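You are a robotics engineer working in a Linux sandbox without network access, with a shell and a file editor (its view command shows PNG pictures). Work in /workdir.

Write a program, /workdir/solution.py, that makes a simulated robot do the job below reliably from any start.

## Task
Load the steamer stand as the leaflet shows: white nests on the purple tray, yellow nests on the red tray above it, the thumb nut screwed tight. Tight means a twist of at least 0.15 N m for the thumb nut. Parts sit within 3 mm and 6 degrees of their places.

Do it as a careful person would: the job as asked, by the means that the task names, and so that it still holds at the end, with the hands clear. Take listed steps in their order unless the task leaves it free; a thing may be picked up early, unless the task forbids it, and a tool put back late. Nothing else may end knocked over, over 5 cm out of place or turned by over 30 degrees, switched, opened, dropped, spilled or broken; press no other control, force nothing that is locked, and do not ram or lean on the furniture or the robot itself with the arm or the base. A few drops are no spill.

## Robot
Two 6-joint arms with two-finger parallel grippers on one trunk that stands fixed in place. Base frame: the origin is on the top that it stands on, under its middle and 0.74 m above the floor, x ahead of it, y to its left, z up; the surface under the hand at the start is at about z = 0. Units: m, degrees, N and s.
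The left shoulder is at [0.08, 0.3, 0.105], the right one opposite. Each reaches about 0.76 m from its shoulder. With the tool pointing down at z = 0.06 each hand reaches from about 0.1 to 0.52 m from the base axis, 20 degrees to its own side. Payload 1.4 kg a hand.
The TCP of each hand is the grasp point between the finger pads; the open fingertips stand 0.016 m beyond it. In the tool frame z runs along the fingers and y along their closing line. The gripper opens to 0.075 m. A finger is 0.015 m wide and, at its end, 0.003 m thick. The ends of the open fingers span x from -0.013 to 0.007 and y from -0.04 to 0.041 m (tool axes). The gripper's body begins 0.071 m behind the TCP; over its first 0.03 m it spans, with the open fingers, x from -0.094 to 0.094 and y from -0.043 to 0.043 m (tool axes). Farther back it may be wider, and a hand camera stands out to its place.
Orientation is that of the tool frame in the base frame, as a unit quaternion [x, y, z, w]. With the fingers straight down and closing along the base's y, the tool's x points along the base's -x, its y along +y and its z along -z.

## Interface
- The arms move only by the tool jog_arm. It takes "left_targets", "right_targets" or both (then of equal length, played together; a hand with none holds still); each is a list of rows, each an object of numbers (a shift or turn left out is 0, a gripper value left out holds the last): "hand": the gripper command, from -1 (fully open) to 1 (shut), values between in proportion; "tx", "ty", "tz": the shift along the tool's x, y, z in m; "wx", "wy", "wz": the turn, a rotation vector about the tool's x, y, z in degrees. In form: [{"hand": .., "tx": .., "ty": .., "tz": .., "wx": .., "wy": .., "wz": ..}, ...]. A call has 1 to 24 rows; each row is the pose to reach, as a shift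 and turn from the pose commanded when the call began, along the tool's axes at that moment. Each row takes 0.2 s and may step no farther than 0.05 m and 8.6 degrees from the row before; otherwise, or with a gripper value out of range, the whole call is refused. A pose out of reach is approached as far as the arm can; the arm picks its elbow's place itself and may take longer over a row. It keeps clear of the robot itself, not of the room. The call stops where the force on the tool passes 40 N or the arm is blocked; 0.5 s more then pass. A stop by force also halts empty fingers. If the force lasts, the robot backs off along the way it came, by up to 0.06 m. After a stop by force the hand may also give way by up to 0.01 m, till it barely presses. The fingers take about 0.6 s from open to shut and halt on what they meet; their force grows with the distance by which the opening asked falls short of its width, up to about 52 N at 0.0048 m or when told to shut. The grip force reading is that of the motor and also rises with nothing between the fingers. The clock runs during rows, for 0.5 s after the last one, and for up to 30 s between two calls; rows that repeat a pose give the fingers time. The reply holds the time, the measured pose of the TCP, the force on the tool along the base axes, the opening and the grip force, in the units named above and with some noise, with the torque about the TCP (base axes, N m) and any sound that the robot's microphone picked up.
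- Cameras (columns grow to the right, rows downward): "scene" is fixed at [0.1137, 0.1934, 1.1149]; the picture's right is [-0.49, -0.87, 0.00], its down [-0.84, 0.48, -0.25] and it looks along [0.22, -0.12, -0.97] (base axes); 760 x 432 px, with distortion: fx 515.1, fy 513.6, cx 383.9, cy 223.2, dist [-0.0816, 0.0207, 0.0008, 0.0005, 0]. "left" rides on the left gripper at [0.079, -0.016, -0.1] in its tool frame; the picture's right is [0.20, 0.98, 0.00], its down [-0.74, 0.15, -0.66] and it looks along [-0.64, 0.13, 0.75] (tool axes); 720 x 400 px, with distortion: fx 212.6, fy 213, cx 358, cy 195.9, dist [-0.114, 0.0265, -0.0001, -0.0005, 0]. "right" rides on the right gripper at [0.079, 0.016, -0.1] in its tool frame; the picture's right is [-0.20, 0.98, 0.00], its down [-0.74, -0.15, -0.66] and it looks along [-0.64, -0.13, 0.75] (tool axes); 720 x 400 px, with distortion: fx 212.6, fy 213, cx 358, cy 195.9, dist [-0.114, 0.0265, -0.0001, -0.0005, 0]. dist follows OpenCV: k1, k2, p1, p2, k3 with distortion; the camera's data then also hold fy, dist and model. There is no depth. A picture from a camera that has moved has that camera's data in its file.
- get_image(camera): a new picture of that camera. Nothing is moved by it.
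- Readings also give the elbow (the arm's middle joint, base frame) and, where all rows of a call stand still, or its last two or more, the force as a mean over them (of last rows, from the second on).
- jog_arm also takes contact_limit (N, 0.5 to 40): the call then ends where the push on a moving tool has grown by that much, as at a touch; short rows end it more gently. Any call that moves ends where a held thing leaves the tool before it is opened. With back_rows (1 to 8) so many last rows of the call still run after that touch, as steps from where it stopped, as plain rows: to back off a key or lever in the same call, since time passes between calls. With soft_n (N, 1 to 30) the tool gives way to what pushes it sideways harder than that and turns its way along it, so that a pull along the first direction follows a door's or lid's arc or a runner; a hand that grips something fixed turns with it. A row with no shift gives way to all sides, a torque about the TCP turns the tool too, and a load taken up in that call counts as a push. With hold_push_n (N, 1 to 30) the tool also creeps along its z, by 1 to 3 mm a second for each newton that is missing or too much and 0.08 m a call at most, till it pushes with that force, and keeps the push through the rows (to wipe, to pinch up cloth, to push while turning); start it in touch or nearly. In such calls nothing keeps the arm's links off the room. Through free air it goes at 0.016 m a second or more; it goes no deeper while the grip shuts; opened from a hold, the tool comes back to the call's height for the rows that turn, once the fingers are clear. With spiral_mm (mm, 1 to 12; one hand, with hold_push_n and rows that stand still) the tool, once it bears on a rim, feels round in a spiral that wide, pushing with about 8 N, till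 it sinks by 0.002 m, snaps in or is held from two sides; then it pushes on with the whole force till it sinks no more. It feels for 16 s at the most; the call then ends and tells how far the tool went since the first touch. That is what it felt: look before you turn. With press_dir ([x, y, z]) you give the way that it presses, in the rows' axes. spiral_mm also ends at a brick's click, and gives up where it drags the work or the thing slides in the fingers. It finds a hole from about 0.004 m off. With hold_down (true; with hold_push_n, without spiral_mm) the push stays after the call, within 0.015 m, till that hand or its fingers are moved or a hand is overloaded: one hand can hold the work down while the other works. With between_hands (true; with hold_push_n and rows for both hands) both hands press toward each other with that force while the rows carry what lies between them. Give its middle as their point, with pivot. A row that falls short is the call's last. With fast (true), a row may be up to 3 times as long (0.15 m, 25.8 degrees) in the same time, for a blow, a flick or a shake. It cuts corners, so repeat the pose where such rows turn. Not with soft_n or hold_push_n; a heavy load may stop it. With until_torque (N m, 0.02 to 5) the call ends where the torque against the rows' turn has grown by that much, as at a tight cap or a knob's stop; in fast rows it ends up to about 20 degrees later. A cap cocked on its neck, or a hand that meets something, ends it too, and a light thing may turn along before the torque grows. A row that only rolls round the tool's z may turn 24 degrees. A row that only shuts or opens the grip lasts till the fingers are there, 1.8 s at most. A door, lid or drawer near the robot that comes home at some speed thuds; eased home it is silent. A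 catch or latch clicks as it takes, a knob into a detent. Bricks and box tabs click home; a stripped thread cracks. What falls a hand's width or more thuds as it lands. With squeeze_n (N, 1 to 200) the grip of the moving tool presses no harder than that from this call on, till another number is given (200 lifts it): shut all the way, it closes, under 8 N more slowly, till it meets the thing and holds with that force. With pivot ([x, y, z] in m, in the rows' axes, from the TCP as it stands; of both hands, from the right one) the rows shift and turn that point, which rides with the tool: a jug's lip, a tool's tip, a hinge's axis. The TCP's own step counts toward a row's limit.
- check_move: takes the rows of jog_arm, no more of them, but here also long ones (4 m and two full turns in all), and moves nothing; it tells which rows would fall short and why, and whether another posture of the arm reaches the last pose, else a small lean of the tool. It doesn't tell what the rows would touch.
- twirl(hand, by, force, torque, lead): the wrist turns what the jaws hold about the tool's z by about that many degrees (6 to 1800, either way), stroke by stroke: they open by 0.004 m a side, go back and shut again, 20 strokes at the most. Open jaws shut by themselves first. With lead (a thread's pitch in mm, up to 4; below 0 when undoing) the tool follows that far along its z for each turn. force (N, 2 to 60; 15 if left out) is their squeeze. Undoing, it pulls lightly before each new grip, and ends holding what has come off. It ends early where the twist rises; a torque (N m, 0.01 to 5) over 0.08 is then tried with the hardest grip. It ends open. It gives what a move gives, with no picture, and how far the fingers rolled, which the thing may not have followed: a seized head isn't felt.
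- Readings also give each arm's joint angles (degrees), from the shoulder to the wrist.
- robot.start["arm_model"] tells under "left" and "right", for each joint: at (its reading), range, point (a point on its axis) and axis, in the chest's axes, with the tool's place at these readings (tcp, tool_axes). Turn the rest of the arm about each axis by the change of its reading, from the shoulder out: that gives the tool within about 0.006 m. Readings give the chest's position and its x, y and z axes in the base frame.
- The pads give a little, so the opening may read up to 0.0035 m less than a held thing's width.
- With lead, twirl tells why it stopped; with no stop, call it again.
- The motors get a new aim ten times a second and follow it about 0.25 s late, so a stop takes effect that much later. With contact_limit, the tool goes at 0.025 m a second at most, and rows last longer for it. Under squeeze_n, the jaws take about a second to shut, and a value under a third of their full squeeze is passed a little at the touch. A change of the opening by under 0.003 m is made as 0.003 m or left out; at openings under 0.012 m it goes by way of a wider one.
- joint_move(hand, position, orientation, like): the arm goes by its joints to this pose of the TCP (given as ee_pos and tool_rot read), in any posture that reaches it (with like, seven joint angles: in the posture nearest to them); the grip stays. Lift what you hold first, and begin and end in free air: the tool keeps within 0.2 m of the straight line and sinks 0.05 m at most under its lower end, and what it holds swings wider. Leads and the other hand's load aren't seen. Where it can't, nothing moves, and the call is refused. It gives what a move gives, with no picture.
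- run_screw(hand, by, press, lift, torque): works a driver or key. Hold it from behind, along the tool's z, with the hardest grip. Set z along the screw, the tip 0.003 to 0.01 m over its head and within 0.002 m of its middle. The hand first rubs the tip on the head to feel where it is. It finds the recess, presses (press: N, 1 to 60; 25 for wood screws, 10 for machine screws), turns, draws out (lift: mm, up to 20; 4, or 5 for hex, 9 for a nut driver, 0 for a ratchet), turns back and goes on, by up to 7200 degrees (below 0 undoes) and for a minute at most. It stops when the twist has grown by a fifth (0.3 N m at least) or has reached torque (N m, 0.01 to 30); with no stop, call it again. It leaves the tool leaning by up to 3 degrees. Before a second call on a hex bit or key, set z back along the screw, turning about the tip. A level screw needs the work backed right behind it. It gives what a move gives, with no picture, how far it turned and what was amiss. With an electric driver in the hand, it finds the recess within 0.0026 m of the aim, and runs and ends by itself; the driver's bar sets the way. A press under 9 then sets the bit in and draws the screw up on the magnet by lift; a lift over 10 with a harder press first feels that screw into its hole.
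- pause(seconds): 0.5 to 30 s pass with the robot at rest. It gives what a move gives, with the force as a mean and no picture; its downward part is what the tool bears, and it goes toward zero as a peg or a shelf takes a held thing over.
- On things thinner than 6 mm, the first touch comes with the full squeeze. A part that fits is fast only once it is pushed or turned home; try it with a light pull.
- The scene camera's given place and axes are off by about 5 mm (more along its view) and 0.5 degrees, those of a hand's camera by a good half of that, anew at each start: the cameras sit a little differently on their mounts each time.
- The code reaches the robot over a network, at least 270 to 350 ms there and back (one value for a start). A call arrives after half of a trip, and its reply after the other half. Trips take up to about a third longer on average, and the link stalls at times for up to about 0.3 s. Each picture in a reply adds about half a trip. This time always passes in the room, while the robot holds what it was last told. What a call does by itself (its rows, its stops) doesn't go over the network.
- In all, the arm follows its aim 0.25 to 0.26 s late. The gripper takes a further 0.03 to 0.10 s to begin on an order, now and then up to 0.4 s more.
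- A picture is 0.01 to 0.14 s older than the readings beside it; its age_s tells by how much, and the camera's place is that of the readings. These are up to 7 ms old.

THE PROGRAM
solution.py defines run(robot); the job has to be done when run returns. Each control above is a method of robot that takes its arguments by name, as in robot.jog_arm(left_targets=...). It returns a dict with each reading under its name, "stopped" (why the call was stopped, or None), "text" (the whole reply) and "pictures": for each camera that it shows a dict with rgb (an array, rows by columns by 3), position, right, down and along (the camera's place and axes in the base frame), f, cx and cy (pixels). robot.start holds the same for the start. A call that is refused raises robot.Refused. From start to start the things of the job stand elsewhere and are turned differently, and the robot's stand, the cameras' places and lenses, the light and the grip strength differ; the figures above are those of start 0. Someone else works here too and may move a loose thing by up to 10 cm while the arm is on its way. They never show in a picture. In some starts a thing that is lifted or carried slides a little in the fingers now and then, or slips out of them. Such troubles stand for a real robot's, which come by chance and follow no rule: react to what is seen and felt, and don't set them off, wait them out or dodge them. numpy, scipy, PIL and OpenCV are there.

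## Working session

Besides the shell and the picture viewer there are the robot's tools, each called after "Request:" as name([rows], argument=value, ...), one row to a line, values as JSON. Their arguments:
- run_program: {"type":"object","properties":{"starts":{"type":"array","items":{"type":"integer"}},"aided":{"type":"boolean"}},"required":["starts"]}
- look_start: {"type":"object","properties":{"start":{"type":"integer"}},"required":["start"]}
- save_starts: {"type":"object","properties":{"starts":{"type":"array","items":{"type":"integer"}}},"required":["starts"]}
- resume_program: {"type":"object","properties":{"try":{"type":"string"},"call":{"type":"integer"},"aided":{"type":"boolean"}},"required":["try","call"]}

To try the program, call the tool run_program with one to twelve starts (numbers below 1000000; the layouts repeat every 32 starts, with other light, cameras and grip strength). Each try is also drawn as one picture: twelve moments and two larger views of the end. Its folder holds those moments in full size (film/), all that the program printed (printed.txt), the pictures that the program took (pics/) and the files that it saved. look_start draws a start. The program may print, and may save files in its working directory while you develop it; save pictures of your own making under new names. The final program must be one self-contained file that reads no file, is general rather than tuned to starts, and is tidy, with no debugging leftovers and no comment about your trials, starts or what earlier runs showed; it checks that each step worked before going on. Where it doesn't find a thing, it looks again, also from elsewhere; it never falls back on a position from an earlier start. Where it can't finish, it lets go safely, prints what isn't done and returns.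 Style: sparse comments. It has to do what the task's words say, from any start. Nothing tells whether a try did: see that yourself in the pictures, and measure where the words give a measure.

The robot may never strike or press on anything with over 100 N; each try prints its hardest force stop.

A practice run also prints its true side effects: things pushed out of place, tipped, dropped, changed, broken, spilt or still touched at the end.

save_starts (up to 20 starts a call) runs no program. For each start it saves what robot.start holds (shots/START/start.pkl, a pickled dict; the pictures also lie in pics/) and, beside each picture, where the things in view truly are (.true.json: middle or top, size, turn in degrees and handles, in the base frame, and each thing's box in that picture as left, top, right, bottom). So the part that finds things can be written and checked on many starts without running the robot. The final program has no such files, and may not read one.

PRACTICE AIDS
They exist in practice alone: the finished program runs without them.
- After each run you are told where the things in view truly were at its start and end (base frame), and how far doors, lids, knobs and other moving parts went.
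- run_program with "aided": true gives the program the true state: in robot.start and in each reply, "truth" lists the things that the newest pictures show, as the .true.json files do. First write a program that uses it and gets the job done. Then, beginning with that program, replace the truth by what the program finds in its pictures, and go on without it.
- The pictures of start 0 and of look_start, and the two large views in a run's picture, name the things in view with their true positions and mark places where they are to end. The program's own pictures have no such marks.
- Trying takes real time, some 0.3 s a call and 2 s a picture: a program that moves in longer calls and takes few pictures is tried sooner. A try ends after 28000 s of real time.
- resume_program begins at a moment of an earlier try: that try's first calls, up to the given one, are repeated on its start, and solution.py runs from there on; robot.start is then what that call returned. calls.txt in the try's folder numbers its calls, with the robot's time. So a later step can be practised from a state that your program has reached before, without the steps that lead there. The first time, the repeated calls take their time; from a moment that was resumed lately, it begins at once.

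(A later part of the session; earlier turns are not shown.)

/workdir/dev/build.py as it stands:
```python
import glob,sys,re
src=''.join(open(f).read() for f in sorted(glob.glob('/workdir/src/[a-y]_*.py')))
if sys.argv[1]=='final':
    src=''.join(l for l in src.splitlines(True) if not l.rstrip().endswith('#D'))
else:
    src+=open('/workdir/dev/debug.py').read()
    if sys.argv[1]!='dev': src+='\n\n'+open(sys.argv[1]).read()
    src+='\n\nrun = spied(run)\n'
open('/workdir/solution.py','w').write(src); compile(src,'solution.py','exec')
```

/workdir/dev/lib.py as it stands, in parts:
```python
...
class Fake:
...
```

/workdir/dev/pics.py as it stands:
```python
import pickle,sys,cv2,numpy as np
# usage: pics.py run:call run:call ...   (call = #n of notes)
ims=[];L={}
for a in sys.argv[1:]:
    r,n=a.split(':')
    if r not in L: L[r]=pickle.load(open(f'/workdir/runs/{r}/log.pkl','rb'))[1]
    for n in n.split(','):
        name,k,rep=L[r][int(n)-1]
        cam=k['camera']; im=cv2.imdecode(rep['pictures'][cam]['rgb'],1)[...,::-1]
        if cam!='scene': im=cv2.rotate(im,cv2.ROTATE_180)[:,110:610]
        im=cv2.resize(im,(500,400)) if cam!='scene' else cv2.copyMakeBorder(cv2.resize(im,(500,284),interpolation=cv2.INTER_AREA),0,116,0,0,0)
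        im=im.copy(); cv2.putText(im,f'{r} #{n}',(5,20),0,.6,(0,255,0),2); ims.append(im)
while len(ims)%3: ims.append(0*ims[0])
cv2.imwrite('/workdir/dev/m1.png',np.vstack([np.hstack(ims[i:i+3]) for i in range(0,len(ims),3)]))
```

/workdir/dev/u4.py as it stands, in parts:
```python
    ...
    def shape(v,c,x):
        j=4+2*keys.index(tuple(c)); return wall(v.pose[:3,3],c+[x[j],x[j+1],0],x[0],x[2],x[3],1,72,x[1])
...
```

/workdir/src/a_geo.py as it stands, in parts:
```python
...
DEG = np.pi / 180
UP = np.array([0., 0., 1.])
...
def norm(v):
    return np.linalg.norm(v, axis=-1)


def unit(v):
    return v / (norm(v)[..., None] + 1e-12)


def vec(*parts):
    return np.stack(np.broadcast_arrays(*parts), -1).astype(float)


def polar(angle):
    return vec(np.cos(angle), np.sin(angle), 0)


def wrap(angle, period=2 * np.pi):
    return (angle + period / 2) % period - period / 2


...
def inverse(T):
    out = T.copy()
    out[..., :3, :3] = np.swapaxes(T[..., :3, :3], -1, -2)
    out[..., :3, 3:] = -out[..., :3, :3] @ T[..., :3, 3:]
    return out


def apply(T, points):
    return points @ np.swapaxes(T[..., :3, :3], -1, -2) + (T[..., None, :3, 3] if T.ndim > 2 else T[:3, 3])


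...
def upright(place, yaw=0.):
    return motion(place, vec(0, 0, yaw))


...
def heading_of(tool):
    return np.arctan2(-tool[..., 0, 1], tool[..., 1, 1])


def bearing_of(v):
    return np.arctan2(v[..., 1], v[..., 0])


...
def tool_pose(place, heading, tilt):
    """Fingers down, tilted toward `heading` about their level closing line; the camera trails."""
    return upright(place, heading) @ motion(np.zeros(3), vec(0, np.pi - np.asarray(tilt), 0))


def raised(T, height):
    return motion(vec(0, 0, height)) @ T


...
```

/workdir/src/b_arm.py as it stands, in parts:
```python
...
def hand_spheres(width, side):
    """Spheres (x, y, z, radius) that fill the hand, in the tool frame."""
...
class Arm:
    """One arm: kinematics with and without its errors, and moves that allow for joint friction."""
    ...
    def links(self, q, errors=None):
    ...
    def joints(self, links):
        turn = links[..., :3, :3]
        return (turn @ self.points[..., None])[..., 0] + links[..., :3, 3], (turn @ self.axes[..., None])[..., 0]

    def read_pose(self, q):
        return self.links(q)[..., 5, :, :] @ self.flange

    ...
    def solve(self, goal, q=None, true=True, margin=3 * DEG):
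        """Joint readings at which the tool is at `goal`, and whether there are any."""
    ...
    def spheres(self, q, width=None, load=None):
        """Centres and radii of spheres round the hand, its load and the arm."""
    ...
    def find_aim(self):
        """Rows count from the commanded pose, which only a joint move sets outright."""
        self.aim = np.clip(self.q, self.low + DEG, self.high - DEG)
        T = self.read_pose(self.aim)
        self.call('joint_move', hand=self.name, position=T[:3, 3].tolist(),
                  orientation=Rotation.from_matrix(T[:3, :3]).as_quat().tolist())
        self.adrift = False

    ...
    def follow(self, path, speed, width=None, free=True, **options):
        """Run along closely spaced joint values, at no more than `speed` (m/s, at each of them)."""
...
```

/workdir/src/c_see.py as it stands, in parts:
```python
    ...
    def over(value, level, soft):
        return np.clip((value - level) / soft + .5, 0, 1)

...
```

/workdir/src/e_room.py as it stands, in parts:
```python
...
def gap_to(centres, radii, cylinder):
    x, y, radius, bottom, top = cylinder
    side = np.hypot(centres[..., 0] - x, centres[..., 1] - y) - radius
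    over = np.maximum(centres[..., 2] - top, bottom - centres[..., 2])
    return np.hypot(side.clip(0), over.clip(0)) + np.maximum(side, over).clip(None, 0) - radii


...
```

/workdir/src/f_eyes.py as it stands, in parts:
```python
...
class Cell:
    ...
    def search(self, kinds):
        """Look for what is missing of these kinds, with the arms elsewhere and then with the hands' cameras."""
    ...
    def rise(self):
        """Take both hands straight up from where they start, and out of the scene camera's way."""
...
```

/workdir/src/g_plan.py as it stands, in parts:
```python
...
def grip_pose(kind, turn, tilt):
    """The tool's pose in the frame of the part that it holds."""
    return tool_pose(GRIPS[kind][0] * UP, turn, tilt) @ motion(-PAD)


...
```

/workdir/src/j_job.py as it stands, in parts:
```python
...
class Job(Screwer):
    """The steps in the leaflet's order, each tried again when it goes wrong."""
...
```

```bash
cd /workdir && grep -vE "settle|found scene (white|yellow)" runs/020_start5/notes.txt | awk '$1>305' | grep -vE "match.*True" | cut -c1-170 | head -36; echo; grep -vE "settle|found scene (white|yellow|st)" runs/020_start10/notes.txt | awk '$1>690' | grep -vE "match.*True" | cut -c1-250 | head -40
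```

```text
 308.8 #140 measured right stand off 2.0 sightings 1 TRUE [0.343, -0.268, 0.074] err [26.72 34.86 -0.44] yaw -81/-0 tilt 0
 308.8 #140 votes 11 5.0
 308.8 #140 travel right 20 gap 37.2
 314.1 #143 measured right stand off 0.9 sightings 2 TRUE [0.343, -0.268, 0.074] err [26.78 34.5  -0.43] yaw -81/-0 tilt 0
 314.1 #143 votes 86 5.3
 314.1 #143 travel right 43 gap 17.8
 319.3 #146 measured right stand off 1.4 sightings 3 TRUE [0.343, -0.268, 0.074] err [26.43 33.95 -0.83] yaw -81/-0 tilt 0
 319.3 #146 votes 8 5.0
 319.3 #146 stand TRUE [0.343, -0.268, 0.074] err [26.43 33.95 -0.83] yaw -81/-0 tilt 0 square 10
 319.3 #146 plan purple [[4.2]] [[9.1]] 0 0
 319.3 #146 chosen purple right tilt 35 cost 4.2 [ 0.22 -0.03  0.  ] -> [ 0.37 -0.23  0.03]
 319.3 #146 travel right 28 gap 26.1
 324.0 #148 travel right 13 gap 26.7
 327.9 #150 measured right purple off 0.9 sightings 2 TRUE [0.19, -0.063, 0.025] err [26.56 32.77  0.2 ] yaw -110/70 tilt 0
 330.5 #152 measured right purple off 0.7 sightings 3 TRUE [0.19, -0.063, 0.025] err [26.54 32.96  0.2 ] yaw -110/70 tilt 0
 332.8 #154 measured right purple off 0.4 sightings 4 TRUE [0.19, -0.063, 0.025] err [26.43 32.98  0.23] yaw -110/70 tilt 0
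 337.9 #156 gripped purple width 26.0 26.8
 340.1 #158 hold purple [201, 165, 28] 249 [ 1.37 -1.34  0.22] [-0.03 -0.1   0.04]
 340.1 #158    held TRUE [0.19, -0.063, 0.059] err [26.44 33.06  0.81] yaw -110/70 tilt 0 lean 0.3 pad [ 0.03  1.32 41.51]
 340.1 #158 travel right 66 gap 17.9
 344.9 #159 travel left 152 gap 42.7
 355.9 #163 match left stand 15 85 [ 0.01 -6.08 -1.11] [ 0.08 -0.06  0.  ] False
 355.9 #163 measured left stand off 76.9 sightings 1 TRUE [0.343, -0.268, 0.074] err [-25.95 -20.97  -0.03] yaw -81/-0 tilt 0
 355.9 #163 TROUBLE the stand has moved ['    ~~~~~~~~~~^^^^^^^^^^^^^^^^^^^^^^^^^^^^', '    return self.confirm(arm, part, .007)', '  File "solution.py", line 1418, in co
 355.9 #164 hold purple [184, 184, 36] 248 [ 0.03  0.03 -0.16] [0.11 0.22 0.12]
 355.9 #164    held TRUE [0.342, -0.268, 0.183] err [26.24 33.03  0.93] yaw -170/10 tilt 1 lean 0.4 pad [-0.16  1.36 41.67]
 355.9 #164 travel left 152 gap 42.7
 367.2 #166 travel right 76 gap 15.5
 372.2 #168 hold purple [53, 59, 46] 255 [-3.53 -0.52 -2.83] [ 0.4   4.47 -2.35]
 372.2 #168 TROUBLE the purple tray is not seen in the hand ['           ~~~~~~~~~~~~~^^^^^^^^^^^', '    self.check_hold(arm, self.look(arm.name))', '  File "solution.py"
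 372.2 #169 hold purple [42, 53, 40] 254 [-2.31 -0.9  -3.55] [ 0.86  3.94 -2.22]
 372.2 #169 travel right 3 gap 38.8
 374.9 #171 hold purple [44, 58, 40] 254 [-2.06 -0.95 -3.69] [ 0.96  4.09 -2.08]
 374.9 #171 TROUBLE the purple tray is not seen in the hand ['           ~~~~~~~~~~~~~^^^^^^^^^^^', '    self.check_hold(arm, self.look(arm.name))', '  File "solution.py"
 374.9 #172 hold purple [56, 58, 36] 255 [-0.41 -0.02 -0.02] [-1.23  3.29  2.03]
 374.9 #172 travel right 3 gap 39.1

 690.6 #336 measured right red off 0.6 sightings 3 TRUE [0.338, -0.213, 0.107] err [-1.55  0.81  0.12] yaw -163/107 tilt 0
 690.6 #336 NEST 38 52 [-0.97  1.12  0.07] lean 0.9 TRUE [0.394, -0.195, 0.097] err [-2.14  0.05  0.01] yaw -135/107 tilt 0 TRUE [0.338, -0.213, 0.107] err [-1.55  0.81  0.12] yaw -163/107 tilt 0
 690.6 #336 CHECKPOINT 09 after call 336
 690.6 #336 plan yellow [[2.2]] [[7.5]] 0 0
 690.6 #336 chosen yellow right tilt -10 cost 2.2 [ 0.49 -0.28  0.  ] -> [ 0.32 -0.16  0.09]
 690.6 #336 travel right 58 gap 15.6
 696.6 #338 measured right yellow off 1.5 sightings 1 TRUE [0.493, -0.278, 0.009] err [-1.35  1.12  0.05] yaw -121/0 tilt 0
 696.6 #338 travel right 22 gap 13.2
 701.5 #340 measured right yellow off 0.9 sightings 2 TRUE [0.493, -0.278, 0.009] err [-1.05  1.12 -0.01] yaw -121/0 tilt 0
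 704.1 #342 measured right yellow off 1.2 sightings 3 TRUE [0.493, -0.278, 0.009] err [-0.98  1.24  0.08] yaw -121/0 tilt 0
 706.6 #344 measured right yellow off 1.6 sightings 4 TRUE [0.493, -0.278, 0.009] err [-0.96  1.36  0.19] yaw -121/0 tilt 0
 712.0 #346 gripped yellow width 55.1 6.4
 714.3 #348 hold yellow [61, 61, 26] 66 [0.08 1.28 2.88] [0.06 0.04 0.  ]
 714.3 #348    held TRUE [0.495, -0.278, 0.044] err [-0.1   2.86  2.98] yaw -120/-90 tilt 0 lean 0.2 pad [ 0.4  -1.27 11.5 ]
 714.3 #348 travel right 78 gap 10.1
 727.0 #351 measured right red off 0.3 sightings 1 TRUE [0.338, -0.213, 0.107] err [-1.28  0.72 -0.02] yaw -163/107 tilt 0
 727.0 #351 travel right 32 gap 10.6
 737.0 #354 measured right red off 0.5 sightings 2 TRUE [0.338, -0.213, 0.107] err [-1.43  0.59  0.11] yaw -163/107 tilt 0
 737.0 #354 hold yellow [62, 61, 61] 67 [ 0.03 -0.05 -0.8 ] [-0.03  0.05  0.  ]
 737.0 #354    held TRUE [0.322, -0.155, 0.123] err [-0.49 -1.92  2.95] yaw 97/127 tilt 0 lean 0.1 pad [ 0.39 -1.17 12.34]
 739.8 #356 measured right red off 0.2 sightings 3 TRUE [0.338, -0.213, 0.107] err [-1.52  0.58  0.23] yaw -163/107 tilt 0
 739.8 #356 hold yellow [48, 49, 48] 67 [0.02 0.21 0.2 ] [-0.03  0.06 -0.  ]
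 739.8 #356    held TRUE [0.322, -0.156, 0.106] err [-1.47 -1.5   2.17] yaw 96/127 tilt 2 lean 2.3 pad [ 0.38 -1.41 12.21]
 753.1 #362 lowered [ 0.07 -1.51  1.07] [1.2, 1.8, 1.6]
 756.5 #365 measured right red off 0.6 sightings 4 TRUE [0.338, -0.213, 0.107] err [-1.55  0.54  0.25] yaw -164/107 tilt 0
 756.5 #365 NEST 68 90 [1.36 1.12 0.21] lean 0.1 TRUE [0.323, -0.156, 0.097] err [-3.72 -1.07 -0.09] yaw 98/107 tilt 0 TRUE [0.338, -0.213, 0.107] err [-1.55  0.54  0.25] yaw -164/107 tilt 0
 756.5 #365 CHECKPOINT 10 after call 365
 756.5 #365 plan nut [[7.1]] [[11.0]] 0 0
 756.5 #365 chosen nut right tilt -10 cost 7.1 [ 0.16 -0.31  0.  ] -> [ 0.34 -0.21  0.13]
 756.5 #365 travel right 103 gap 8.8
 770.8 #369 measured right nut off 1.0 sightings 1 TRUE [0.158, -0.307, 0.012] err [-1.19 -1.09  0.02] yaw -156/0 tilt 0
 770.8 #369 travel right 18 gap 8.1
 773.5 #370   ! jog_arm {'right hand out of reach, approached as far as the arm can': "row 5 (row 5: the arm would meet the robot's body; short by 0.006 m and 1.0 degrees)"}
 773.5 #370 TROUBLE the right arm stopped: right hand out of reach, approached as far as the arm can ['    ~~~~~~~~~~^^^^^^^^^^^^^^^^^^^^^^^^^^^^^^^^^^^^^^^^^^^^^^^^^^^^^^^^^^^^^^^', '    self.send(np.vstack([aims, aims[-1], self.ahead(Q[-1])]), widt
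 777.8 #373   ! jog_arm {'right hand out of reach, approached as far as the arm can': "row 1 (row 1: the arm would meet the robot's body; short by 0.009 m and 1.0 degrees)"}
 777.8 #373 TROUBLE the right arm stopped: right hand out of reach, approached as far as the arm can ['    ~~~~~~~~~~~^^^^^^^^^^^^^^^^^^^^^^^^^^^^^^^^^^^^^', '    self.send(np.vstack([aims, aims[-1], self.ahead(Q[-1])]), width, **options)', '  File "
 779.7 #374 TROUBLE the right arm refused: it found no way there; nothing moved ["    self.call('joint_move', hand=self.name, position=T[:3, 3].tolist(),", '              orientation=Rotation.from_matrix(T[:3, :3]).as_quat().tolist())', '  File "solu
 782.1 #375 TROUBLE the right arm refused: it found no way there; nothing moved ["    self.call('joint_move', hand=self.name, position=T[:3, 3].tolist(),", '              orientation=Rotation.from_matrix(T[:3, :3]).as_quat().tolist())', '  File "solu
 786.7 #378   ! jog_arm {'right hand out of reach, approached as far as the arm can': "row 1 (row 1: the arm would meet the robot's body; short by 0.013 m and 1.0 degrees)"}
 786.7 #378 TROUBLE the right arm stopped: right hand out of reach, approached as far as the arm can ['    ~~~~~~~~~~~^^^^^^^^^^^^^^^^^^^^^^^^^^^^^^^^^^^^^', '    self.send(np.vstack([aims, aims[-1], self.ahead(Q[-1])]), width, **options)', '  File "
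```

```bash
cd /workdir && cat > dev/y3.py <<'E'
import sys,glob; sys.path.insert(0,'/workdir/dev')
exec(open('/workdir/dev/lib.py').read())
def terms(arm,q,width):
    c,r=arm.spheres(q,width); hand,reach=c[:-15],r[:-15]
    b=gap_to(hand,reach,(*arm.base[:2],.058,0,.15)); i=b.argmin()
    up=norm(hand[:,None]-c[None,-7:])-reach[:,None]-.042
    cam=norm(c[len(hand_spheres(0,1))-1]-c[-14:])-.065
    H=hand_spheres(width,arm.side)
    return 'base %.0f %s upper %.0f %s %d cam %.0f %d pole %.0f'%(b.min()*1e3,H[i]*1e3,up.min()*1e3,H[up.min(1).argmin()]*1e3,up.min(0).argmin(),cam.min()*1e3,cam.argmin(),gap_to(c,r,(0,0,.05,0,2)).min()*1e3)
for f in sorted(glob.glob('/workdir/runs/*/moves.pkl')):
    d=f[:-9]
    if 'would meet' not in open(d+'notes.txt').read(): continue
    st,log=pickle.load(open(d+'log.pkl','rb'))
    if 'pictures' not in st or 'arm_model' not in st: continue
    arms={n:Arm(Fake(st),n) for n in ('left','right')}
    for n,name,q0,aims,q1,load,drag,who in pickle.load(open(f,'rb')):
        r=log[n-1][2]; k=[v for a,v in r.items() if 'out of reach' in a]
        if k: print(d[14:],n,name,k[0][6:70],'q',(q1/DEG).round(),terms(arms[name],q1,r[name+'_width']))
E
python dev/y3.py; python dev/pics.py 020_start5:164,168 020_start10:369,368 020_start6:7 2>&1 | tail -1; grep -n "check_move" -r dev/*.py | head -3; grep -E "#16[6-8] " runs/020_start5/notes.txt | cut -c1-200; python - <<'E'
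import pickle
s,log=pickle.load(open('/workdir/runs/020_start5/log.pkl','rb'))
for i in (164,166,167,168):
    print(i,log[i-1][0],log[i-1][2].get('right_width'),[(t['centre'],t['yaw'],t.get('tilt')) for t in log[i-1][2].get('truth',[]) if t['name'].startswith('purple')])
E
```

```text
020_start10/ 370 right (row 5: the arm would meet the robot's body; short by 0.006 m an q [-28. -22. 137.  73.  83.  34.] base 14 [ -5.  -53.5 -75.   13. ] upper 11 [ -4.  -47.5 -42.   10. ] 0 cam 47 8 pole 173
020_start10/ 373 right (row 1: the arm would meet the robot's body; short by 0.009 m an q [-28. -22. 137.  73.  83.  34.] base 13 [ -5.  -53.5 -75.   13. ] upper 10 [ -4.  -47.5 -42.   10. ] 0 cam 47 8 pole 173
020_start10/ 378 right (row 1: the arm would meet the robot's body; short by 0.013 m an q [-28. -22. 137.  73.  83.  34.] base 13 [ -5.  -53.5 -75.   13. ] upper 10 [ -4.  -47.5 -42.   10. ] 0 cam 47 8 pole 173
020_start10/ 381 right (row 1: the arm would meet the robot's body; short by 0.013 m an q [-28. -22. 137.  73.  83.  34.] base 13 [ -5.  -53.5 -75.   13. ] upper 10 [ -4.  -47.5 -42.   10. ] 0 cam 47 8 pole 173
020_start10/ 384 right (row 1: the arm would meet the robot's body; short by 0.013 m an q [-28. -22. 137.  73.  83.  34.] base 13 [ -5.  -53.5 -75.   13. ] upper 10 [ -4.  -47.5 -42.   10. ] 0 cam 47 8 pole 173
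020_start10/ 387 right (row 1: the arm would meet the robot's body; short by 0.013 m an q [-28. -22. 137.  73.  83.  34.] base 13 [ -5.  -53.5 -75.   13. ] upper 10 [ -4.  -47.5 -42.   10. ] 0 cam 47 8 pole 173
020_start10/ 390 right (row 1: the arm would meet the robot's body; short by 0.013 m an q [-28. -22. 137.  73.  83.  34.] base 13 [ -5.  -53.5 -75.   13. ] upper 10 [ -4.  -47.5 -42.   10. ] 0 cam 47 8 pole 173
020_start6/ 324 right (row 1: the arm would meet the robot's body; short by 0.004 m an q [ -2. -28. 139.  73.  93.  41.] base 8 [ -5.  -43.6 -75.   13. ] upper 8 [ -4.  -37.6 -42.   10. ] 0 cam 44 8 pole 170
020_start6/ 327 right (row 1: the arm would meet the robot's body; short by 0.009 m an q [ -2. -28. 139.  73.  93.  41.] base 8 [ -5.  -43.6 -75.   13. ] upper 8 [ -4.  -37.6 -42.   10. ] 0 cam 44 8 pole 170
020_start6/ 330 right (row 1: the arm would meet the robot's body; short by 0.006 m an q [ -2. -29. 139.  73.  93.  41.] base 7 [ -5.  -43.6 -75.   13. ] upper 7 [ -4.  -37.6 -42.   10. ] 0 cam 44 8 pole 170
KeyError: 'camera'
 367.2 #166 travel right 76 gap 15.5
 372.2 #168 hold purple [53, 59, 46] 255 [-3.53 -0.52 -2.83] [ 0.4   4.47 -2.35]
 372.2 #168 TROUBLE the purple tray is not seen in the hand ['           ~~~~~~~~~~~~~^^^^^^^^^^^', '    self.check_hold(arm, self.look(arm.name))', '  File "solution.py", line 1456, in check_hold']
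164 get_image None [([0.342, -0.268, 0.183], -170.0, 1)]
166 jog_arm 0.026 [([0.342, -0.268, 0.183], -170.0, 1)]
167 jog_arm 0.026 [([0.189, -0.07, 0.064], -116.0, 15)]
168 get_image None [([0.189, -0.07, 0.064], -116.0, 15)]
```

```bash
cd /workdir && cat > dev/x5.py <<'E'
def run(robot):
    c = Job(robot)
    c.rise()
    arm = c.arms['right']
    arm.follow(np.linspace(arm.q, arm.solve(tool_pose(arm.base + [.25, 0, .16], 0, 10 * DEG))[0], 60), .2)
    arm.find_aim()
    here = arm.read_pose(arm.aim)
    rng = np.random.default_rng(1)
    out = []
    for i in range(260):
        bearing, z, tilt, roll = rng.uniform([-40 * DEG, .012, -30 * DEG, -112 * DEG], [40 * DEG, .14, 35 * DEG, 112 * DEG])
        if i % 2: z = rng.uniform(.012, .06)
        A = tool_pose(arm.base + .22 * polar(bearing) + z * UP, bearing + roll, tilt)
        B = tool_pose(arm.base + .05 * polar(bearing) + z * UP, bearing + roll, tilt)
        if not arm.solve(A, true=False)[1]: continue
        T = inverse(here) @ np.array([A, B])
        steps = np.c_[T[:, :3, 3], Rotation.from_matrix(T[:, :3, :3]).as_rotvec(degrees=True)]
        rows = [dict(zip(('tx', 'ty', 'tz', 'wx', 'wy', 'wz'), step.tolist())) for step in steps]
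        try:
            r = robot.inner.check_move(right_targets=rows)
            out.append((A, B, r['text']))
        except robot.Refused as e:
            out.append((A, B, str(e)))
    pickle.dump(out, open('probe.pkl', 'wb'))
E
python dev/build.py dev/x5.py
```

```text
(no output)
```

Request:
run_program(starts=[10])

```text
start 10: the program ran to its end; ended at 129 s after 262 calls; force stops 0; side effects: none; picture: runs/021_start10/film.png
truly, at the start (base frame, m): steamer stand middle [0.337, -0.213, 0.074], turned -73.0 degrees; purple lined steaming tray middle [0.284, 0.056, 0.025], turned 14.0 degrees; white noodle nest middle [0.519, -0.18, 0.009], turned 93.0 degrees; white noodle nest middle [0.506, -0.094, 0.009], turned 134.0 degrees; white noodle nest middle [0.502, 0.033, 0.009], turned 177.0 degrees; white noodle nest middle [0.588, 0.078, 0.009], turned -154.0 degrees; red lined steaming tray middle [0.216, -0.572, 0.025], turned 142.0 degrees; yellow noodle nest middle [0.493, -0.278, 0.009], turned -121.0 degrees; yellow noodle nest middle [0.449, -0.369, 0.009], turned 79.0 degrees; yellow noodle nest middle [0.428, -0.489, 0.009], turned 54.0 degrees; yellow noodle nest middle [0.505, -0.623, 0.009], turned 168.0 degrees; thumb nut middle [0.158, -0.307, 0.012], turned -156.0 degrees; plunger peg middle [0.375, 0.285, 0.053], turned 90.0 degrees; plunger cap middle [0.375, 0.21, 0.011], turned 90.0 degrees; knurled collar middle [0.375, 0.375, 0.007], turned 90.0 degrees; pale plunger bar middle [0.485, 0.34, 0.008], turned -91.0 degrees
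truly, at the end (base frame, m): steamer stand middle [0.337, -0.213, 0.074], turned -73.0 degrees; purple lined steaming tray middle [0.284, 0.056, 0.025], turned 14.0 degrees; white noodle nest middle [0.519, -0.18, 0.009], turned 93.0 degrees; white noodle nest middle [0.506, -0.094, 0.009], turned 134.0 degrees; white noodle nest middle [0.502, 0.033, 0.009], turned 177.0 degrees; white noodle nest middle [0.588, 0.078, 0.009], turned -154.0 degrees; red lined steaming tray middle [0.216, -0.572, 0.025], turned 142.0 degrees; yellow noodle nest middle [0.493, -0.278, 0.009], turned -121.0 degrees; yellow noodle nest middle [0.449, -0.369, 0.009], turned 79.0 degrees; yellow noodle nest middle [0.428, -0.489, 0.009], turned 54.0 degrees; yellow noodle nest middle [0.505, -0.623, 0.009], turned 168.0 degrees; thumb nut middle [0.158, -0.307, 0.012], turned -156.0 degrees; six-sided die ring middle [0.27, 0.67, 0.018], turned -90.0 degrees; stiff dough ball middle [0.265, 0.365, 0.023], turned 90.0 degrees; steamer leaflet middle [0.679, -0.203, 0.133], turned -89.0 degrees; stiff dough ball middle [0.265, 0.305, 0.023], turned 90.0 degrees
```

```bash
cd /workdir && python - <<'E'
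import pickle
o=pickle.load(open('runs/021_start10/probe.pkl','rb')); print(len(o))
for a,b,t in o[:9]: print(t[:400].replace('\n',' | '))
E
```

```text
254
right hand would fall short: row 2 (row 2: joint 4 at its end (1 is at the shoulder); short by 0.076 m and 0.0 degrees; no clear posture reaches the last pose from here)
right hand would fall short: row 2 (row 2: the arm would meet the robot's body; short by 0.107 m and 0.0 degrees; no clear posture reaches the last pose from here)
right hand would fall short: row 2 (row 2: the arm would meet the robot's body; short by 0.042 m and 0.0 degrees; no clear posture reaches the last pose from here)
right hand would fall short: row 2 (row 2: the arm would meet the robot's body; short by 0.082 m and 0.0 degrees; no clear posture reaches the last pose from here)
right hand would fall short: row 2 (row 2: the arm would meet the robot's body; short by 0.079 m and 0.0 degrees; no clear posture reaches the last pose from here)
right hand would fall short: row 2 (row 2: the arm would meet the robot's body; short by 0.086 m and 0.0 degrees; no clear posture reaches the last pose from here)
right hand would fall short: row 2 (row 2: the arm would meet the robot's body; short by 0.159 m and 0.0 degrees; no clear posture reaches the last pose from here)
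right hand would fall short: row 2 (row 2: the arm would meet the robot's body; short by 0.131 m and 0.0 degrees; no clear posture reaches the last pose from here)
right hand would fall short: row 2 (row 2: the arm would meet the robot's body; short by 0.074 m and 0.0 degrees; no clear posture reaches the last pose from here)
```

```bash
cd /workdir && cat > dev/y4.py <<'E'
import re
exec(open('/workdir/dev/lib.py').read())
st,log=pickle.load(open('runs/021_start10/log.pkl','rb')); arm=Arm(Fake(st),'right')
o=pickle.load(open('runs/021_start10/probe.pkl','rb'))
rows=[]
for A,B,t in o:
    m=re.search(r"row 2 \(row 2: the arm would meet the robot's body; short by ([\d.]+) m",t)
    if not m or 'row 1' in t: continue
    T=B.copy(); T[:3,3]+=unit(A[:3,3]-B[:3,3])*float(m.group(1))
    q,ok=arm.solve(T,true=False,margin=0)
    if not ok: continue
    c,r=arm.spheres(q,.075); hand,reach=c[:-15],r[:-15]; H=hand_spheres(.075,arm.side)
    b=gap_to(hand,reach,(*arm.base[:2],.058,0,.15))
    up=norm(hand[:,None]-c[None,-7:])-reach[:,None]-.042
    cam=norm(c[len(H)-1]-c[-14:])-.065
    out=T[:3,3]-arm.base
    rows.append((min(b.min(),up.min(),cam.min())*1e3,b.min()*1e3,up.min()*1e3,cam.min()*1e3,*(H[b.argmin()][:3]*1e3),hand[b.argmin(),2]*1e3,norm(out[:2])*1e3,T[2,3]*1e3,wrap(heading_of(T)-bearing_of(out))/DEG,*(q/DEG)[1:]))
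rows=np.array(sorted(rows)); np.set_printoptions(precision=0,linewidth=220,threshold=9999)
print(len(rows)); print(rows[::5]); print(rows[-6:])
pickle.dump(rows,open('dev/y4.pkl','wb'))
E
python dev/y4.py
```

```text
244
[[ -27.  -27.  -12.  -12.   79.   16. -100.  146.   92.   53.  -22.  -37.  145.   67.   92.   17.]
 [ -20.  -20.  -11.  -11.   79.   16. -100.  145.   87.   27.  -25.  -11.  143.   64.   87.   12.]
 [ -16.  -16.   -5.   -5.   79.   16. -100.  136.  126.   40.  -17.  -23.  142.   59.   91.   13.]
 [ -15.   23.  -15.  -15.   79.   16. -100.  196.  108.  114.   14.  -39.  132.   76.   87.  -13.]
 [ -13.   -7.  -13.  -13.    4.  -39.   14.   31.   69.   42.  -26.   -5.  140.   71.   86.    9.]
 [ -12.  -12.   -9.   -9.   79.   16. -100.  142.   87.   19.  -24.   -2.  141.   64.   86.   10.]
 [ -11.   -8.  -11.  -11.   79.   16. -100.  165.   94.   47.  -17.  -11.  138.   69.   88.    8.]
 [ -10.  -10.    6.    6.   79.   16. -100.  154.   87.   46.  -39.  -27.  144.   68.   88.   23.]
 [  -9.   -9.    2.    2.   79.   16. -100.  131.  103.   12.   58.  -11.  146.   58.   98.  -30.]
 [  -8.   13.   -8.   -8.   79.   16. -100.  186.  110.   78.   -4.  -20.  133.   73.   90.    2.]
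 [  -7.   17.   -7.   -7.   79.   16. -100.  190.  123.  118.    4.  -41.  132.   72.   89.   -4.]
 [  -7.   -4.   -7.   -7.   79.   16. -100.  166.  126.   52.   24.  -10.  134.   67.   93.  -15.]
 [  -6.   -6.    5.    5.   79.   16. -100.  117.  110.   48.  -32.  -47.  149.   62.  101.   34.]
 [  -5.   -5.   -2.   -2.   79.   16. -100.   91.  155.   32.   36.  -36.  151.   48.   74.  -40.]
 [  -4.   -4.    6.   76.   -6.   50.  -53.  154.  114.  101.   87.  -36.  134.   80.   85.  -73.]
 [  -4.   -2.   -4.   -4.   79.   16. -100.  149.  121.   31.   -5.   -2.  134.   64.   89.    3.]
 [  -3.   -3.   -1.   26.   -5.  -54.  -75.   92.  121.   22.  -41.  -47.  156.   55.  110.   51.]
 [  -2.   -2.    2.    5.   -5.  -54.  -75.  116.  121.   50.  -31.  -55.  153.   60.  114.   45.]
 [  -2.   -2.    9.   12.    0.   43.  -21.  148.   87.  127.   39.  -46.  131.   83.   79.  -40.]
 [  -1.   -1.    5.  109.  -36.  -54.  -75.  154.  122.   71.  -99.  -29.  138.   81.  113.  114.]
 [  -0.    6.   -0.   -0.    4.   39.   14.   74.   98.   85.   48.  -12.  132.   80.   98.  -22.]
 [   0.    0.    4.    4.   79.   16. -100.  148.  103.   27.  -28.   -4.  139.   64.   85.   14.]
 [   1.    1.   12.   33.   -5.   54.  -75.  151.  125.   77.   58.  -38.  140.   70.   75.  -60.]
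 [   1.    1.    8.   17.    4.  -39.   14.   33.   91.   45.  -47.  -19.  142.   68.   85.   25.]
 [   2.    6.    2.    2.   79.   16. -100.  134.  132.   14.   25.    4.  134.   60.   95.  -14.]
 [   2.    2.    9.   55.   -6.  -50.  -53.  149.  109.   96.  -54.  -37.  135.   76.   97.   48.]
 [   2.    2.    4.   39.   -4.   48.  -42.  150.  106.  110.   74.  -22.  130.   84.  101.  -40.]
 [   3.    6.    3.    3.   79.   16. -100.  114.  187.   36.   16.  -20.  140.   46.   86.  -15.]
 [   3.    6.    3.   69.  -20.   54.  -75.   99.  132.   22.   81.  -29.  149.   62.   65.  -96.]
 [   4.    6.    4.   19.   -5.   54.  -75.  110.  136.   41.   52.  -39.  149.   58.   67.  -62.]
 [   4.    5.    4.   93.   -5.  -54.  -75.  115.  132.   47. -102.  -20.  146.   65.   72.   58.]
 [   5.    5.    7.   82.  -36.   54.  -75.  138.  129.   55.   91.  -27.  141.   75.   64. -110.]
 [   5.    9.    5.   48.   -5.   54.  -75.  106.  139.   36.   67.  -33.  147.   60.   67.  -77.]
 [   5.    5.    7.   29.   -4.  -48.  -42.  151.   92.  108.  -38.  -37.  133.   80.   92.   29.]
 [   6.    7.    6.   75.   -5.  -54.  -75.  122.  136.   51.  -69.  -34.  144.   64.  111.   76.]
 [   6.    9.    6.   86.   -5.  -54.  -75.  111.  131.   37.  -86.  -24.  145.   62.   85.   62.]
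 [   6.   10.    6.  114.  -36.  -54.  -75.  100.  137.   19. -102.  -28.  149.   61.  102.   98.]
 [   6.    7.    6.   39.   -5.  -54.  -75.  118.  129.   46.  -49.  -38.  147.   60.  105.   52.]
 [   7.    7.    8.   36.   -6.  -50.  -53.  154.   98.  101.  -43.  -35.  134.   78.   92.   32.]
 [   7.   10.    7.   88.   -5.  -54.  -75.  112.  134.   37.  -83.  -28.  145.   62.   93.   70.]
 [   7.    7.    8.    8.   79.   16. -100.  149.  113.   24.   60.    1.  139.   64.  103.  -27.]
 [   8.   11.    8.   17.    4.   39.   14.  109.  100.  122.   47.  -26.  127.   85.   93.  -29.]
 [   8.   11.    8.   37.    4.  -39.   14.   93.   99.  107.  -45.  -26.  130.   81.   87.   28.]
 [   8.    8.   19.   19.   79.   16. -100.  152.  106.   38.  -42.  -15.  141.   65.   85.   24.]
 [   9.   11.    9.   37.   -6.   50.  -53.   99.  120.   54.   83.  -11.  140.   70.  107.  -41.]
 [   9.    9.   10.   42.   -5.   54.  -75.  127.  139.   56.   64.  -34.  143.   64.   69.  -72.]
 [  10.   10.   22.   22.   79.   16. -100.  160.  110.   50.  -41.  -19.  139.   67.   86.   25.]
 [  11.   13.   11.   75.   -5.   54.  -75.   90.  138.   15.   95.  -26.  150.   56.   91.  -76.]
 [  16.   19.   16.  110.  -20.  -54.  -75.  105.  147.   35. -103.  -23.  146.   60.   79.   73.]]
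[[  12.   14.   12.   59.   -4.  -48.  -42.   83.  117.   45.  -76.  -10.  141.   68.   75.   38.]
 [  15.   15.   21.   21.   79.   16. -100.  136.  114.   18.  -38.   -6.  141.   60.   84.   21.]
 [  16.   19.   16.  110.  -20.  -54.  -75.  105.  147.   35. -103.  -23.  146.   60.   79.   73.]
 [  16.   16.   17.   25.    3.   41.    3.   51.  117.   53.   73.   -5.  138.   71.  106.  -33.]
 [  20.   20.   28.   28.   79.   16. -100.   65.  190.   26.  -21.  -39.  156.   32.  106.   25.]
 [  22.   23.   22.   94.   -5.  -54.  -75.   87.  146.   21.  -97.   -8.  146.   56.   69.   54.]]
```

```bash
cd /workdir && ls runs/020_start10/film | head -20; python - <<'E'
import pickle,cv2,numpy as np
s,log=pickle.load(open('/workdir/runs/020_start10/log.pkl','rb'))
ims=[]
for i in range(360,394):
    if log[i][0]=='get_image': print(i+1,log[i][1]); ims.append(cv2.rotate(cv2.imdecode(log[i][2]['pictures']['right']['rgb'],1)[...,::-1],cv2.ROTATE_180))
s,log=pickle.load(open('/workdir/runs/020_start4/log.pkl','rb'))
a=cv2.imdecode(log[6][2]['pictures']['scene']['rgb'],1)[...,::-1]
b=cv2.resize(a[170:370,420:780-20],(720,400),interpolation=cv2.INTER_CUBIC)
import glob
f=sorted(glob.glob('/workdir/runs/020_start10/film/*'))
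c=cv2.resize(cv2.imread(f[-1]),(720,400)); d=cv2.resize(cv2.imread(f[-3]),(720,400))
cv2.imwrite('/workdir/dev/m1.png',np.vstack([np.hstack([ims[-1],b]),np.hstack([c,d])]))
E
```

```text
00_0s.png
01_34s.png
02_67s.png
03_94s.png
04_129s.png
05_189s.png
06_266s.png
07_370s.png
08_516s.png
09_607s.png
10_712s.png
11_809s.png
365 {'camera': 'right'}
369 {'camera': 'right'}Traceback (most recent call last):
  File "<stdin>", line 5, in <module>
IndexError: list index out of range
```

View /workdir/dev/m1.png

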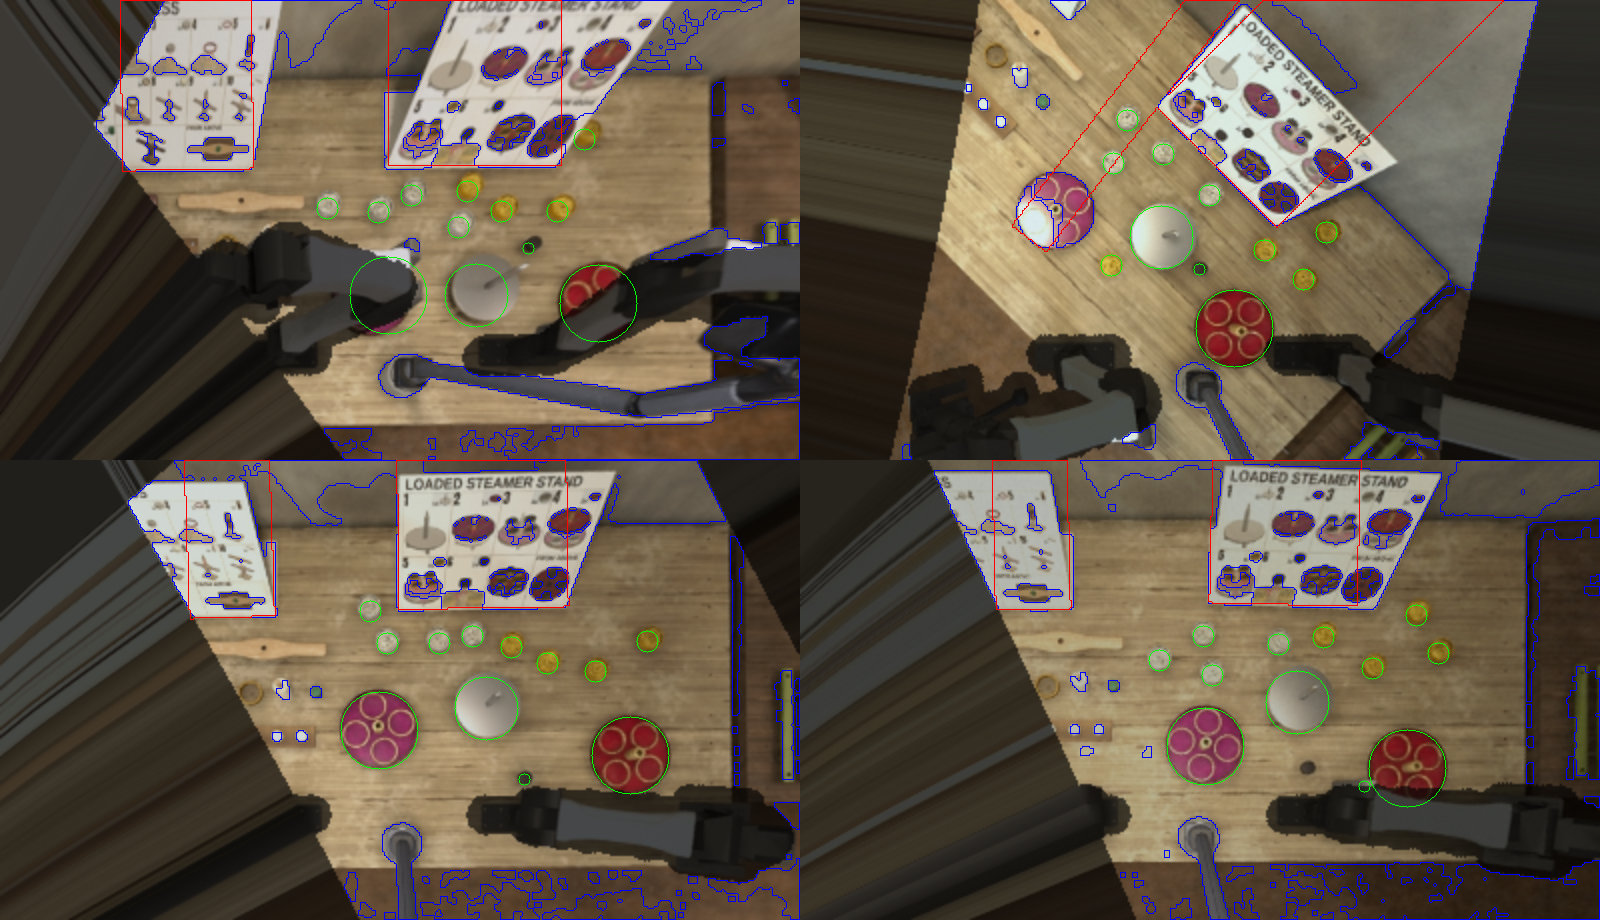

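```bash
cd /workdir && python - <<'E'
import pickle,cv2,numpy as np,glob
s,log=pickle.load(open('/workdir/runs/020_start10/log.pkl','rb'))
h=cv2.rotate(cv2.imdecode(log[368][2]['pictures']['right']['rgb'],1)[...,::-1],cv2.ROTATE_180)
f=sorted(glob.glob('/workdir/runs/020_start10/film/*'))
c=cv2.imread(f[-1]); print(c.shape)
cv2.imwrite('/workdir/dev/m1.png',np.hstack([h,cv2.resize(c,(int(c.shape[1]*400/c.shape[0]),400))]))
E
```

```text
(400, 640, 3)
```

View /workdir/dev/m1.png

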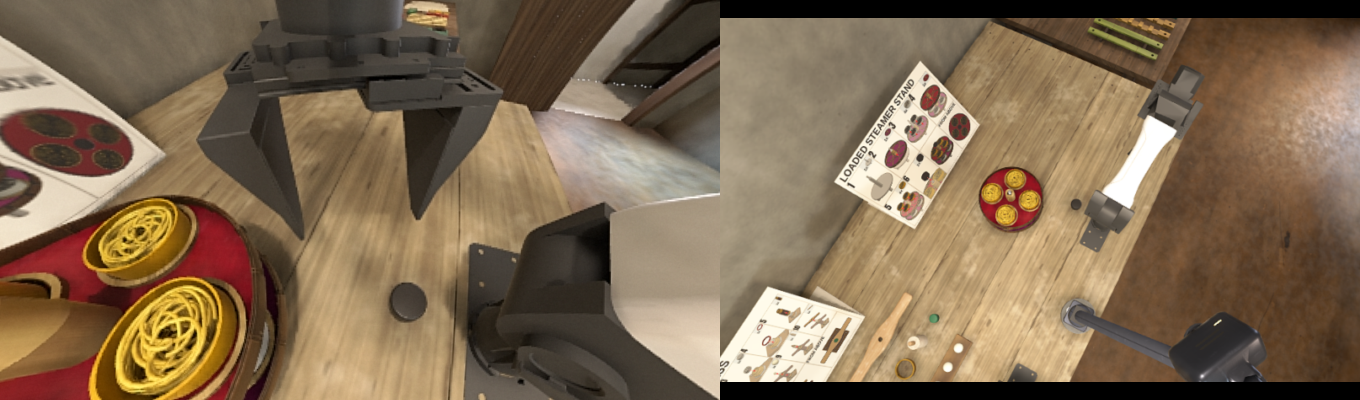

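```bash
cd /workdir && cat > dev/y5.py <<'E'
import re
exec(open('/workdir/dev/lib.py').read())
from scipy.optimize import least_squares
st,log=pickle.load(open('runs/021_start10/log.pkl','rb')); arm=Arm(Fake(st),'right')
o=pickle.load(open('runs/021_start10/probe.pkl','rb'))
Q=[]
for A,B,t in o:
    m=re.search(r"row 2 \(row 2: the arm would meet the robot's body; short by ([\d.]+) m",t)
    if not m or 'row 1' in t: continue
    T=B.copy(); T[:3,3]+=unit(A[:3,3]-B[:3,3])*float(m.group(1))
    q,ok=arm.solve(T,true=False,margin=0)
    if ok: Q.append(q)
Q=np.array(Q); L=arm.links(Q); T=arm.read_pose(Q); at,_=arm.joints(L)
print(arm.points-arm.base, arm.at/DEG)
H=hand_spheres(.075,arm.side)
def seg(P,a,b):
    d=b-a; t=(((P-a[:,None])*d[:,None]).sum(-1)/(d*d).sum(-1)[:,None]).clip(0,1)
    return norm(P-a[:,None]-t[...,None]*d[:,None])
def terms(p):
    R1,H1,d1,R2,d2,Rc,cz,cx,Rr=p
    Hh=H.copy(); Hh[-1,3]=Rc; Hh[-1,2]+=cz; Hh[-1,0]+=cx; Hh[Hh[:,2]==-.075,3]=Rr
    C=apply(T,Hh[:,:3]); fw=unit((at[:,1]-arm.base)*[1,1,0]); 
    side=norm((C-(arm.base+d1*fw)[:,None])[...,:2])-R1; over=C[...,2]-H1
    b=np.hypot(side.clip(0),over.clip(0))+np.maximum(side,over).clip(None,0)-Hh[:,3]
    n=np.cross(np.cross(at[:,2]-at[:,1],fw),at[:,2]-at[:,1]); n=unit(n)
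    u=seg(C,at[:,1]+d2*n,at[:,2]+d2*n)-R2-Hh[:,3]
    return b,u
def f(p):
    b,u=terms(p); return np.minimum(b.min(1),u.min(1))*1e3
np.set_printoptions(precision=1)
best=None
for s in range(6):
    p0=np.array([.058,.14,0,.042,0,.023,0,0,.013])+np.random.default_rng(s).normal(0,.004,9)*(s>0)
    r=least_squares(f,p0,loss='soft_l1',f_scale=2,x_scale=.01); print(r.x*1e3,r.cost,np.percentile(r.fun,[0,5,25,50,75,95,100]))
    if best is None or r.cost<best.cost: best=r
b,u=terms(best.x); res=best.fun
for i in np.argsort(-np.abs(res))[:14]:
    w=(b if b[i].min()<u[i].min() else u)[i]; print('%.0f'%res[i],'base' if b[i].min()<u[i].min() else 'upper',H[w.argmin()][:3]*1e3,(Q[i]/DEG).round(),(T[i,:3,3]-arm.base)*1e3)
E
python dev/y5.py
```

```text
[[0.   0.   0.06]
 [0.02 0.   0.11]
 [0.14 0.   0.34]
 [0.39 0.   0.36]
 [0.42 0.   0.29]
 [0.38 0.   0.25]] [ 0.4  25.86 73.66 81.58 89.29  0.81]
[ 78.5 135.4 -35.7  37.6  14.   19.6 -34.5  -0.7  11.9] 849.2532518280891 [-17.4  -4.9  -1.7  -0.    1.8   7.6  22.8]
[ 40.3 127.   27.2  32.2   6.4  19.4  -7.6   2.8  12.1] 1103.7862765264447 [-25.6  -7.8  -2.    0.1   1.9   7.8  18.1]
[ 72.  135.1 -25.3  37.   14.5  18.8 -34.9   0.7  12.2] 847.0511338914728 [-17.4  -4.9  -1.7  -0.1   1.7   6.9  23.6]
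[ 68.9 134.5 -22.2  37.5  14.1  19.5 -33.2  -0.9  11.9] 846.116418926101 [-16.1  -5.1  -1.8  -0.    1.8   6.9  22.9]
[ 39.  127.2  28.7  31.6   4.6  19.9  -3.6   1.7  12. ] 1110.259795988833 [-25.7  -7.1  -2.5   0.1   1.9   6.7  18. ]
[ 77.7 136.2 -35.9  37.9  13.7  19.9 -33.2  -1.7  11.8] 846.3700551433044 [-16.1  -5.1  -1.8  -0.    1.7   7.4  22.5]
23 upper [  79.   16. -100.] [-53.  -6. 141.  60.  84.  21.] [ 92.  -67.4  18. ]
19 upper [ -6.  -49.5 -53. ] [-48. -15. 141.  65.  85.  24.] [ 90.6 -54.9  38. ]
18 upper [ -6.  -49.5 -53. ] [-52. -19. 139.  67.  86.  25.] [ 88.5 -65.3  50.1]
17 upper [ -5.  -53.5 -75. ] [-65.  -8. 146.  56.  69.  54.] [131.3 -63.9  21.1]
-16 upper [  79.   16. -100.] [-19. -34. 153.  28.  87.  -4.] [198.9 -64.1  32.6]
16 upper [  79.   16. -100.] [ 20. -39. 156.  32. 106.  25.] [186.4  36.8  26.4]
15 upper [ -6.  -49.5 -53. ] [-61.  -2. 138.  68.  77.  26.] [ 94.  -55.2  38.8]
14 upper [  79.   16. -100.] [ 53. -14. 144.  58.  96. -35.] [100.8  63.2  19.8]
-11 upper [  79.   16. -100.] [-26. -35. 148.  33.  87.  -5.] [196.7 -89.2  56.3]
-10 upper [  79.   16. -100.] [-33. -34. 157.  26.  92.   4.] [ 165.3 -110.7   14.6]
10 upper [-20.4 -53.5 -75. ] [-67. -23. 146.  60.  79.  73.] [117.  -89.   35.2]
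10 upper [  79.   16. -100.] [ 59.   1. 139.  64. 103. -27.] [99.  54.4 23.5]
9 upper [ -6.  -49.5 -53. ] [-53. -16. 140.  68.  84.  26.] [ 87.1 -53.1  47.6]
9 upper [  79.   16. -100.] [-48.  -4. 139.  64.  85.  14.] [ 84.4 -59.1  27.2]
```

```bash
cd /workdir && cat > dev/y6.py <<'E'
exec(open('/workdir/dev/y5.py').read().split('def terms')[0])
def box(C,half,top):
    d=vec(np.abs(C[...,0])-half[0],np.abs(C[...,1])-half[1],C[...,2]-top); return norm(d.clip(0))+d.max(-1).clip(None,0)
def terms(p,Q,width=.075):
    L=arm.links(Q); T=arm.read_pose(Q); at,_=arm.joints(L)
    bx,H0,R1,H1,d1,R2,d2,e2,Rc,cx,cy,cz,Rd,dx,dy,dz=p
    Hh=hand_spheres(width,arm.side); Hh[-1]=cx,-cy*arm.side,cz,Rc; Hh=np.vstack([Hh,[dx,-dy*arm.side,dz,Rd]])
    C=apply(T,Hh[:,:3]); fw=unit((at[:,1]-arm.base)*[1,1,0]); 
    a=box(C-arm.base,(bx,bx),H0)-Hh[:,3]
    side=norm((C-(arm.base+d1*fw)[:,None])[...,:2])-R1; over=C[...,2]-H1
    b=np.hypot(side.clip(0),over.clip(0))+np.maximum(side,over).clip(None,0)-Hh[:,3]
    n=unit(np.cross(np.cross(at[:,2]-at[:,1],fw),at[:,2]-at[:,1]))
    u=seg(C,at[:,1]+d2*n,at[:,2]+e2*n)-R2-Hh[:,3]
    return a,b,u
def f(p,Q=Q,width=.075): return np.min([t.min(1) for t in terms(p,Q,width)],0)*1e3
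np.set_printoptions(precision=1)
best=None
for s in range(14):
    p0=np.array([.045,.07,.05,.135,0.005,.037,.012,.012,.019,.079,.016,-.133,.018,.085,.016,-.1])+np.random.default_rng(s).normal(0,.005,16)*(s>0)
    r=least_squares(lambda p:np.r_[f(p),(p-p0)*100],p0,loss='soft_l1',f_scale=2,x_scale=.01)
    if best is None or r.cost<best.cost: best=r; print(r.x*1e3,r.cost,np.percentile(f(r.x),[0,5,25,50,75,95,100]))
tt=terms(best.x,Q); res=f(best.x)
for i in np.argsort(-np.abs(res))[:10]:
    k=np.argmin([t[i].min() for t in tt]); j=tt[k][i].argmin(); print('%.0f'%res[i],k,H[j][:3]*1e3 if j<len(H) else 'cam2',(Q[i]/DEG).round(),(T[i,:3,3]-arm.base)*1e3)
for kind,r,width in (('nut',.078,.055),('nut',.078,.075),('nut',.094,.055),('yellow',.091,.075)):
    print(kind,r,width)
    for tilt in range(-35,1,5):
        turns=np.arange(-110,111,5)*DEG
        G=upright(arm.base+[r,0,0])@grip_pose(kind,turns,tilt*DEG)
        q,ok=arm.solve(G,true=False); q2,ok2=arm.solve(raised(G,.04),q,true=False)
        g=np.where(ok&ok2,np.minimum(f(best.x,q,width),f(best.x,q2,width)),-99); print('   ',tilt,'%.0f at %.0f'%(g.max(),turns[g.argmax()]/DEG),(q[g.argmax()]/DEG).round())
E
python dev/y6.py
```

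```text
Still running in the background as job /tmp/bash_jobs.1000/44a9db24a6d9 (pid 5049).
```

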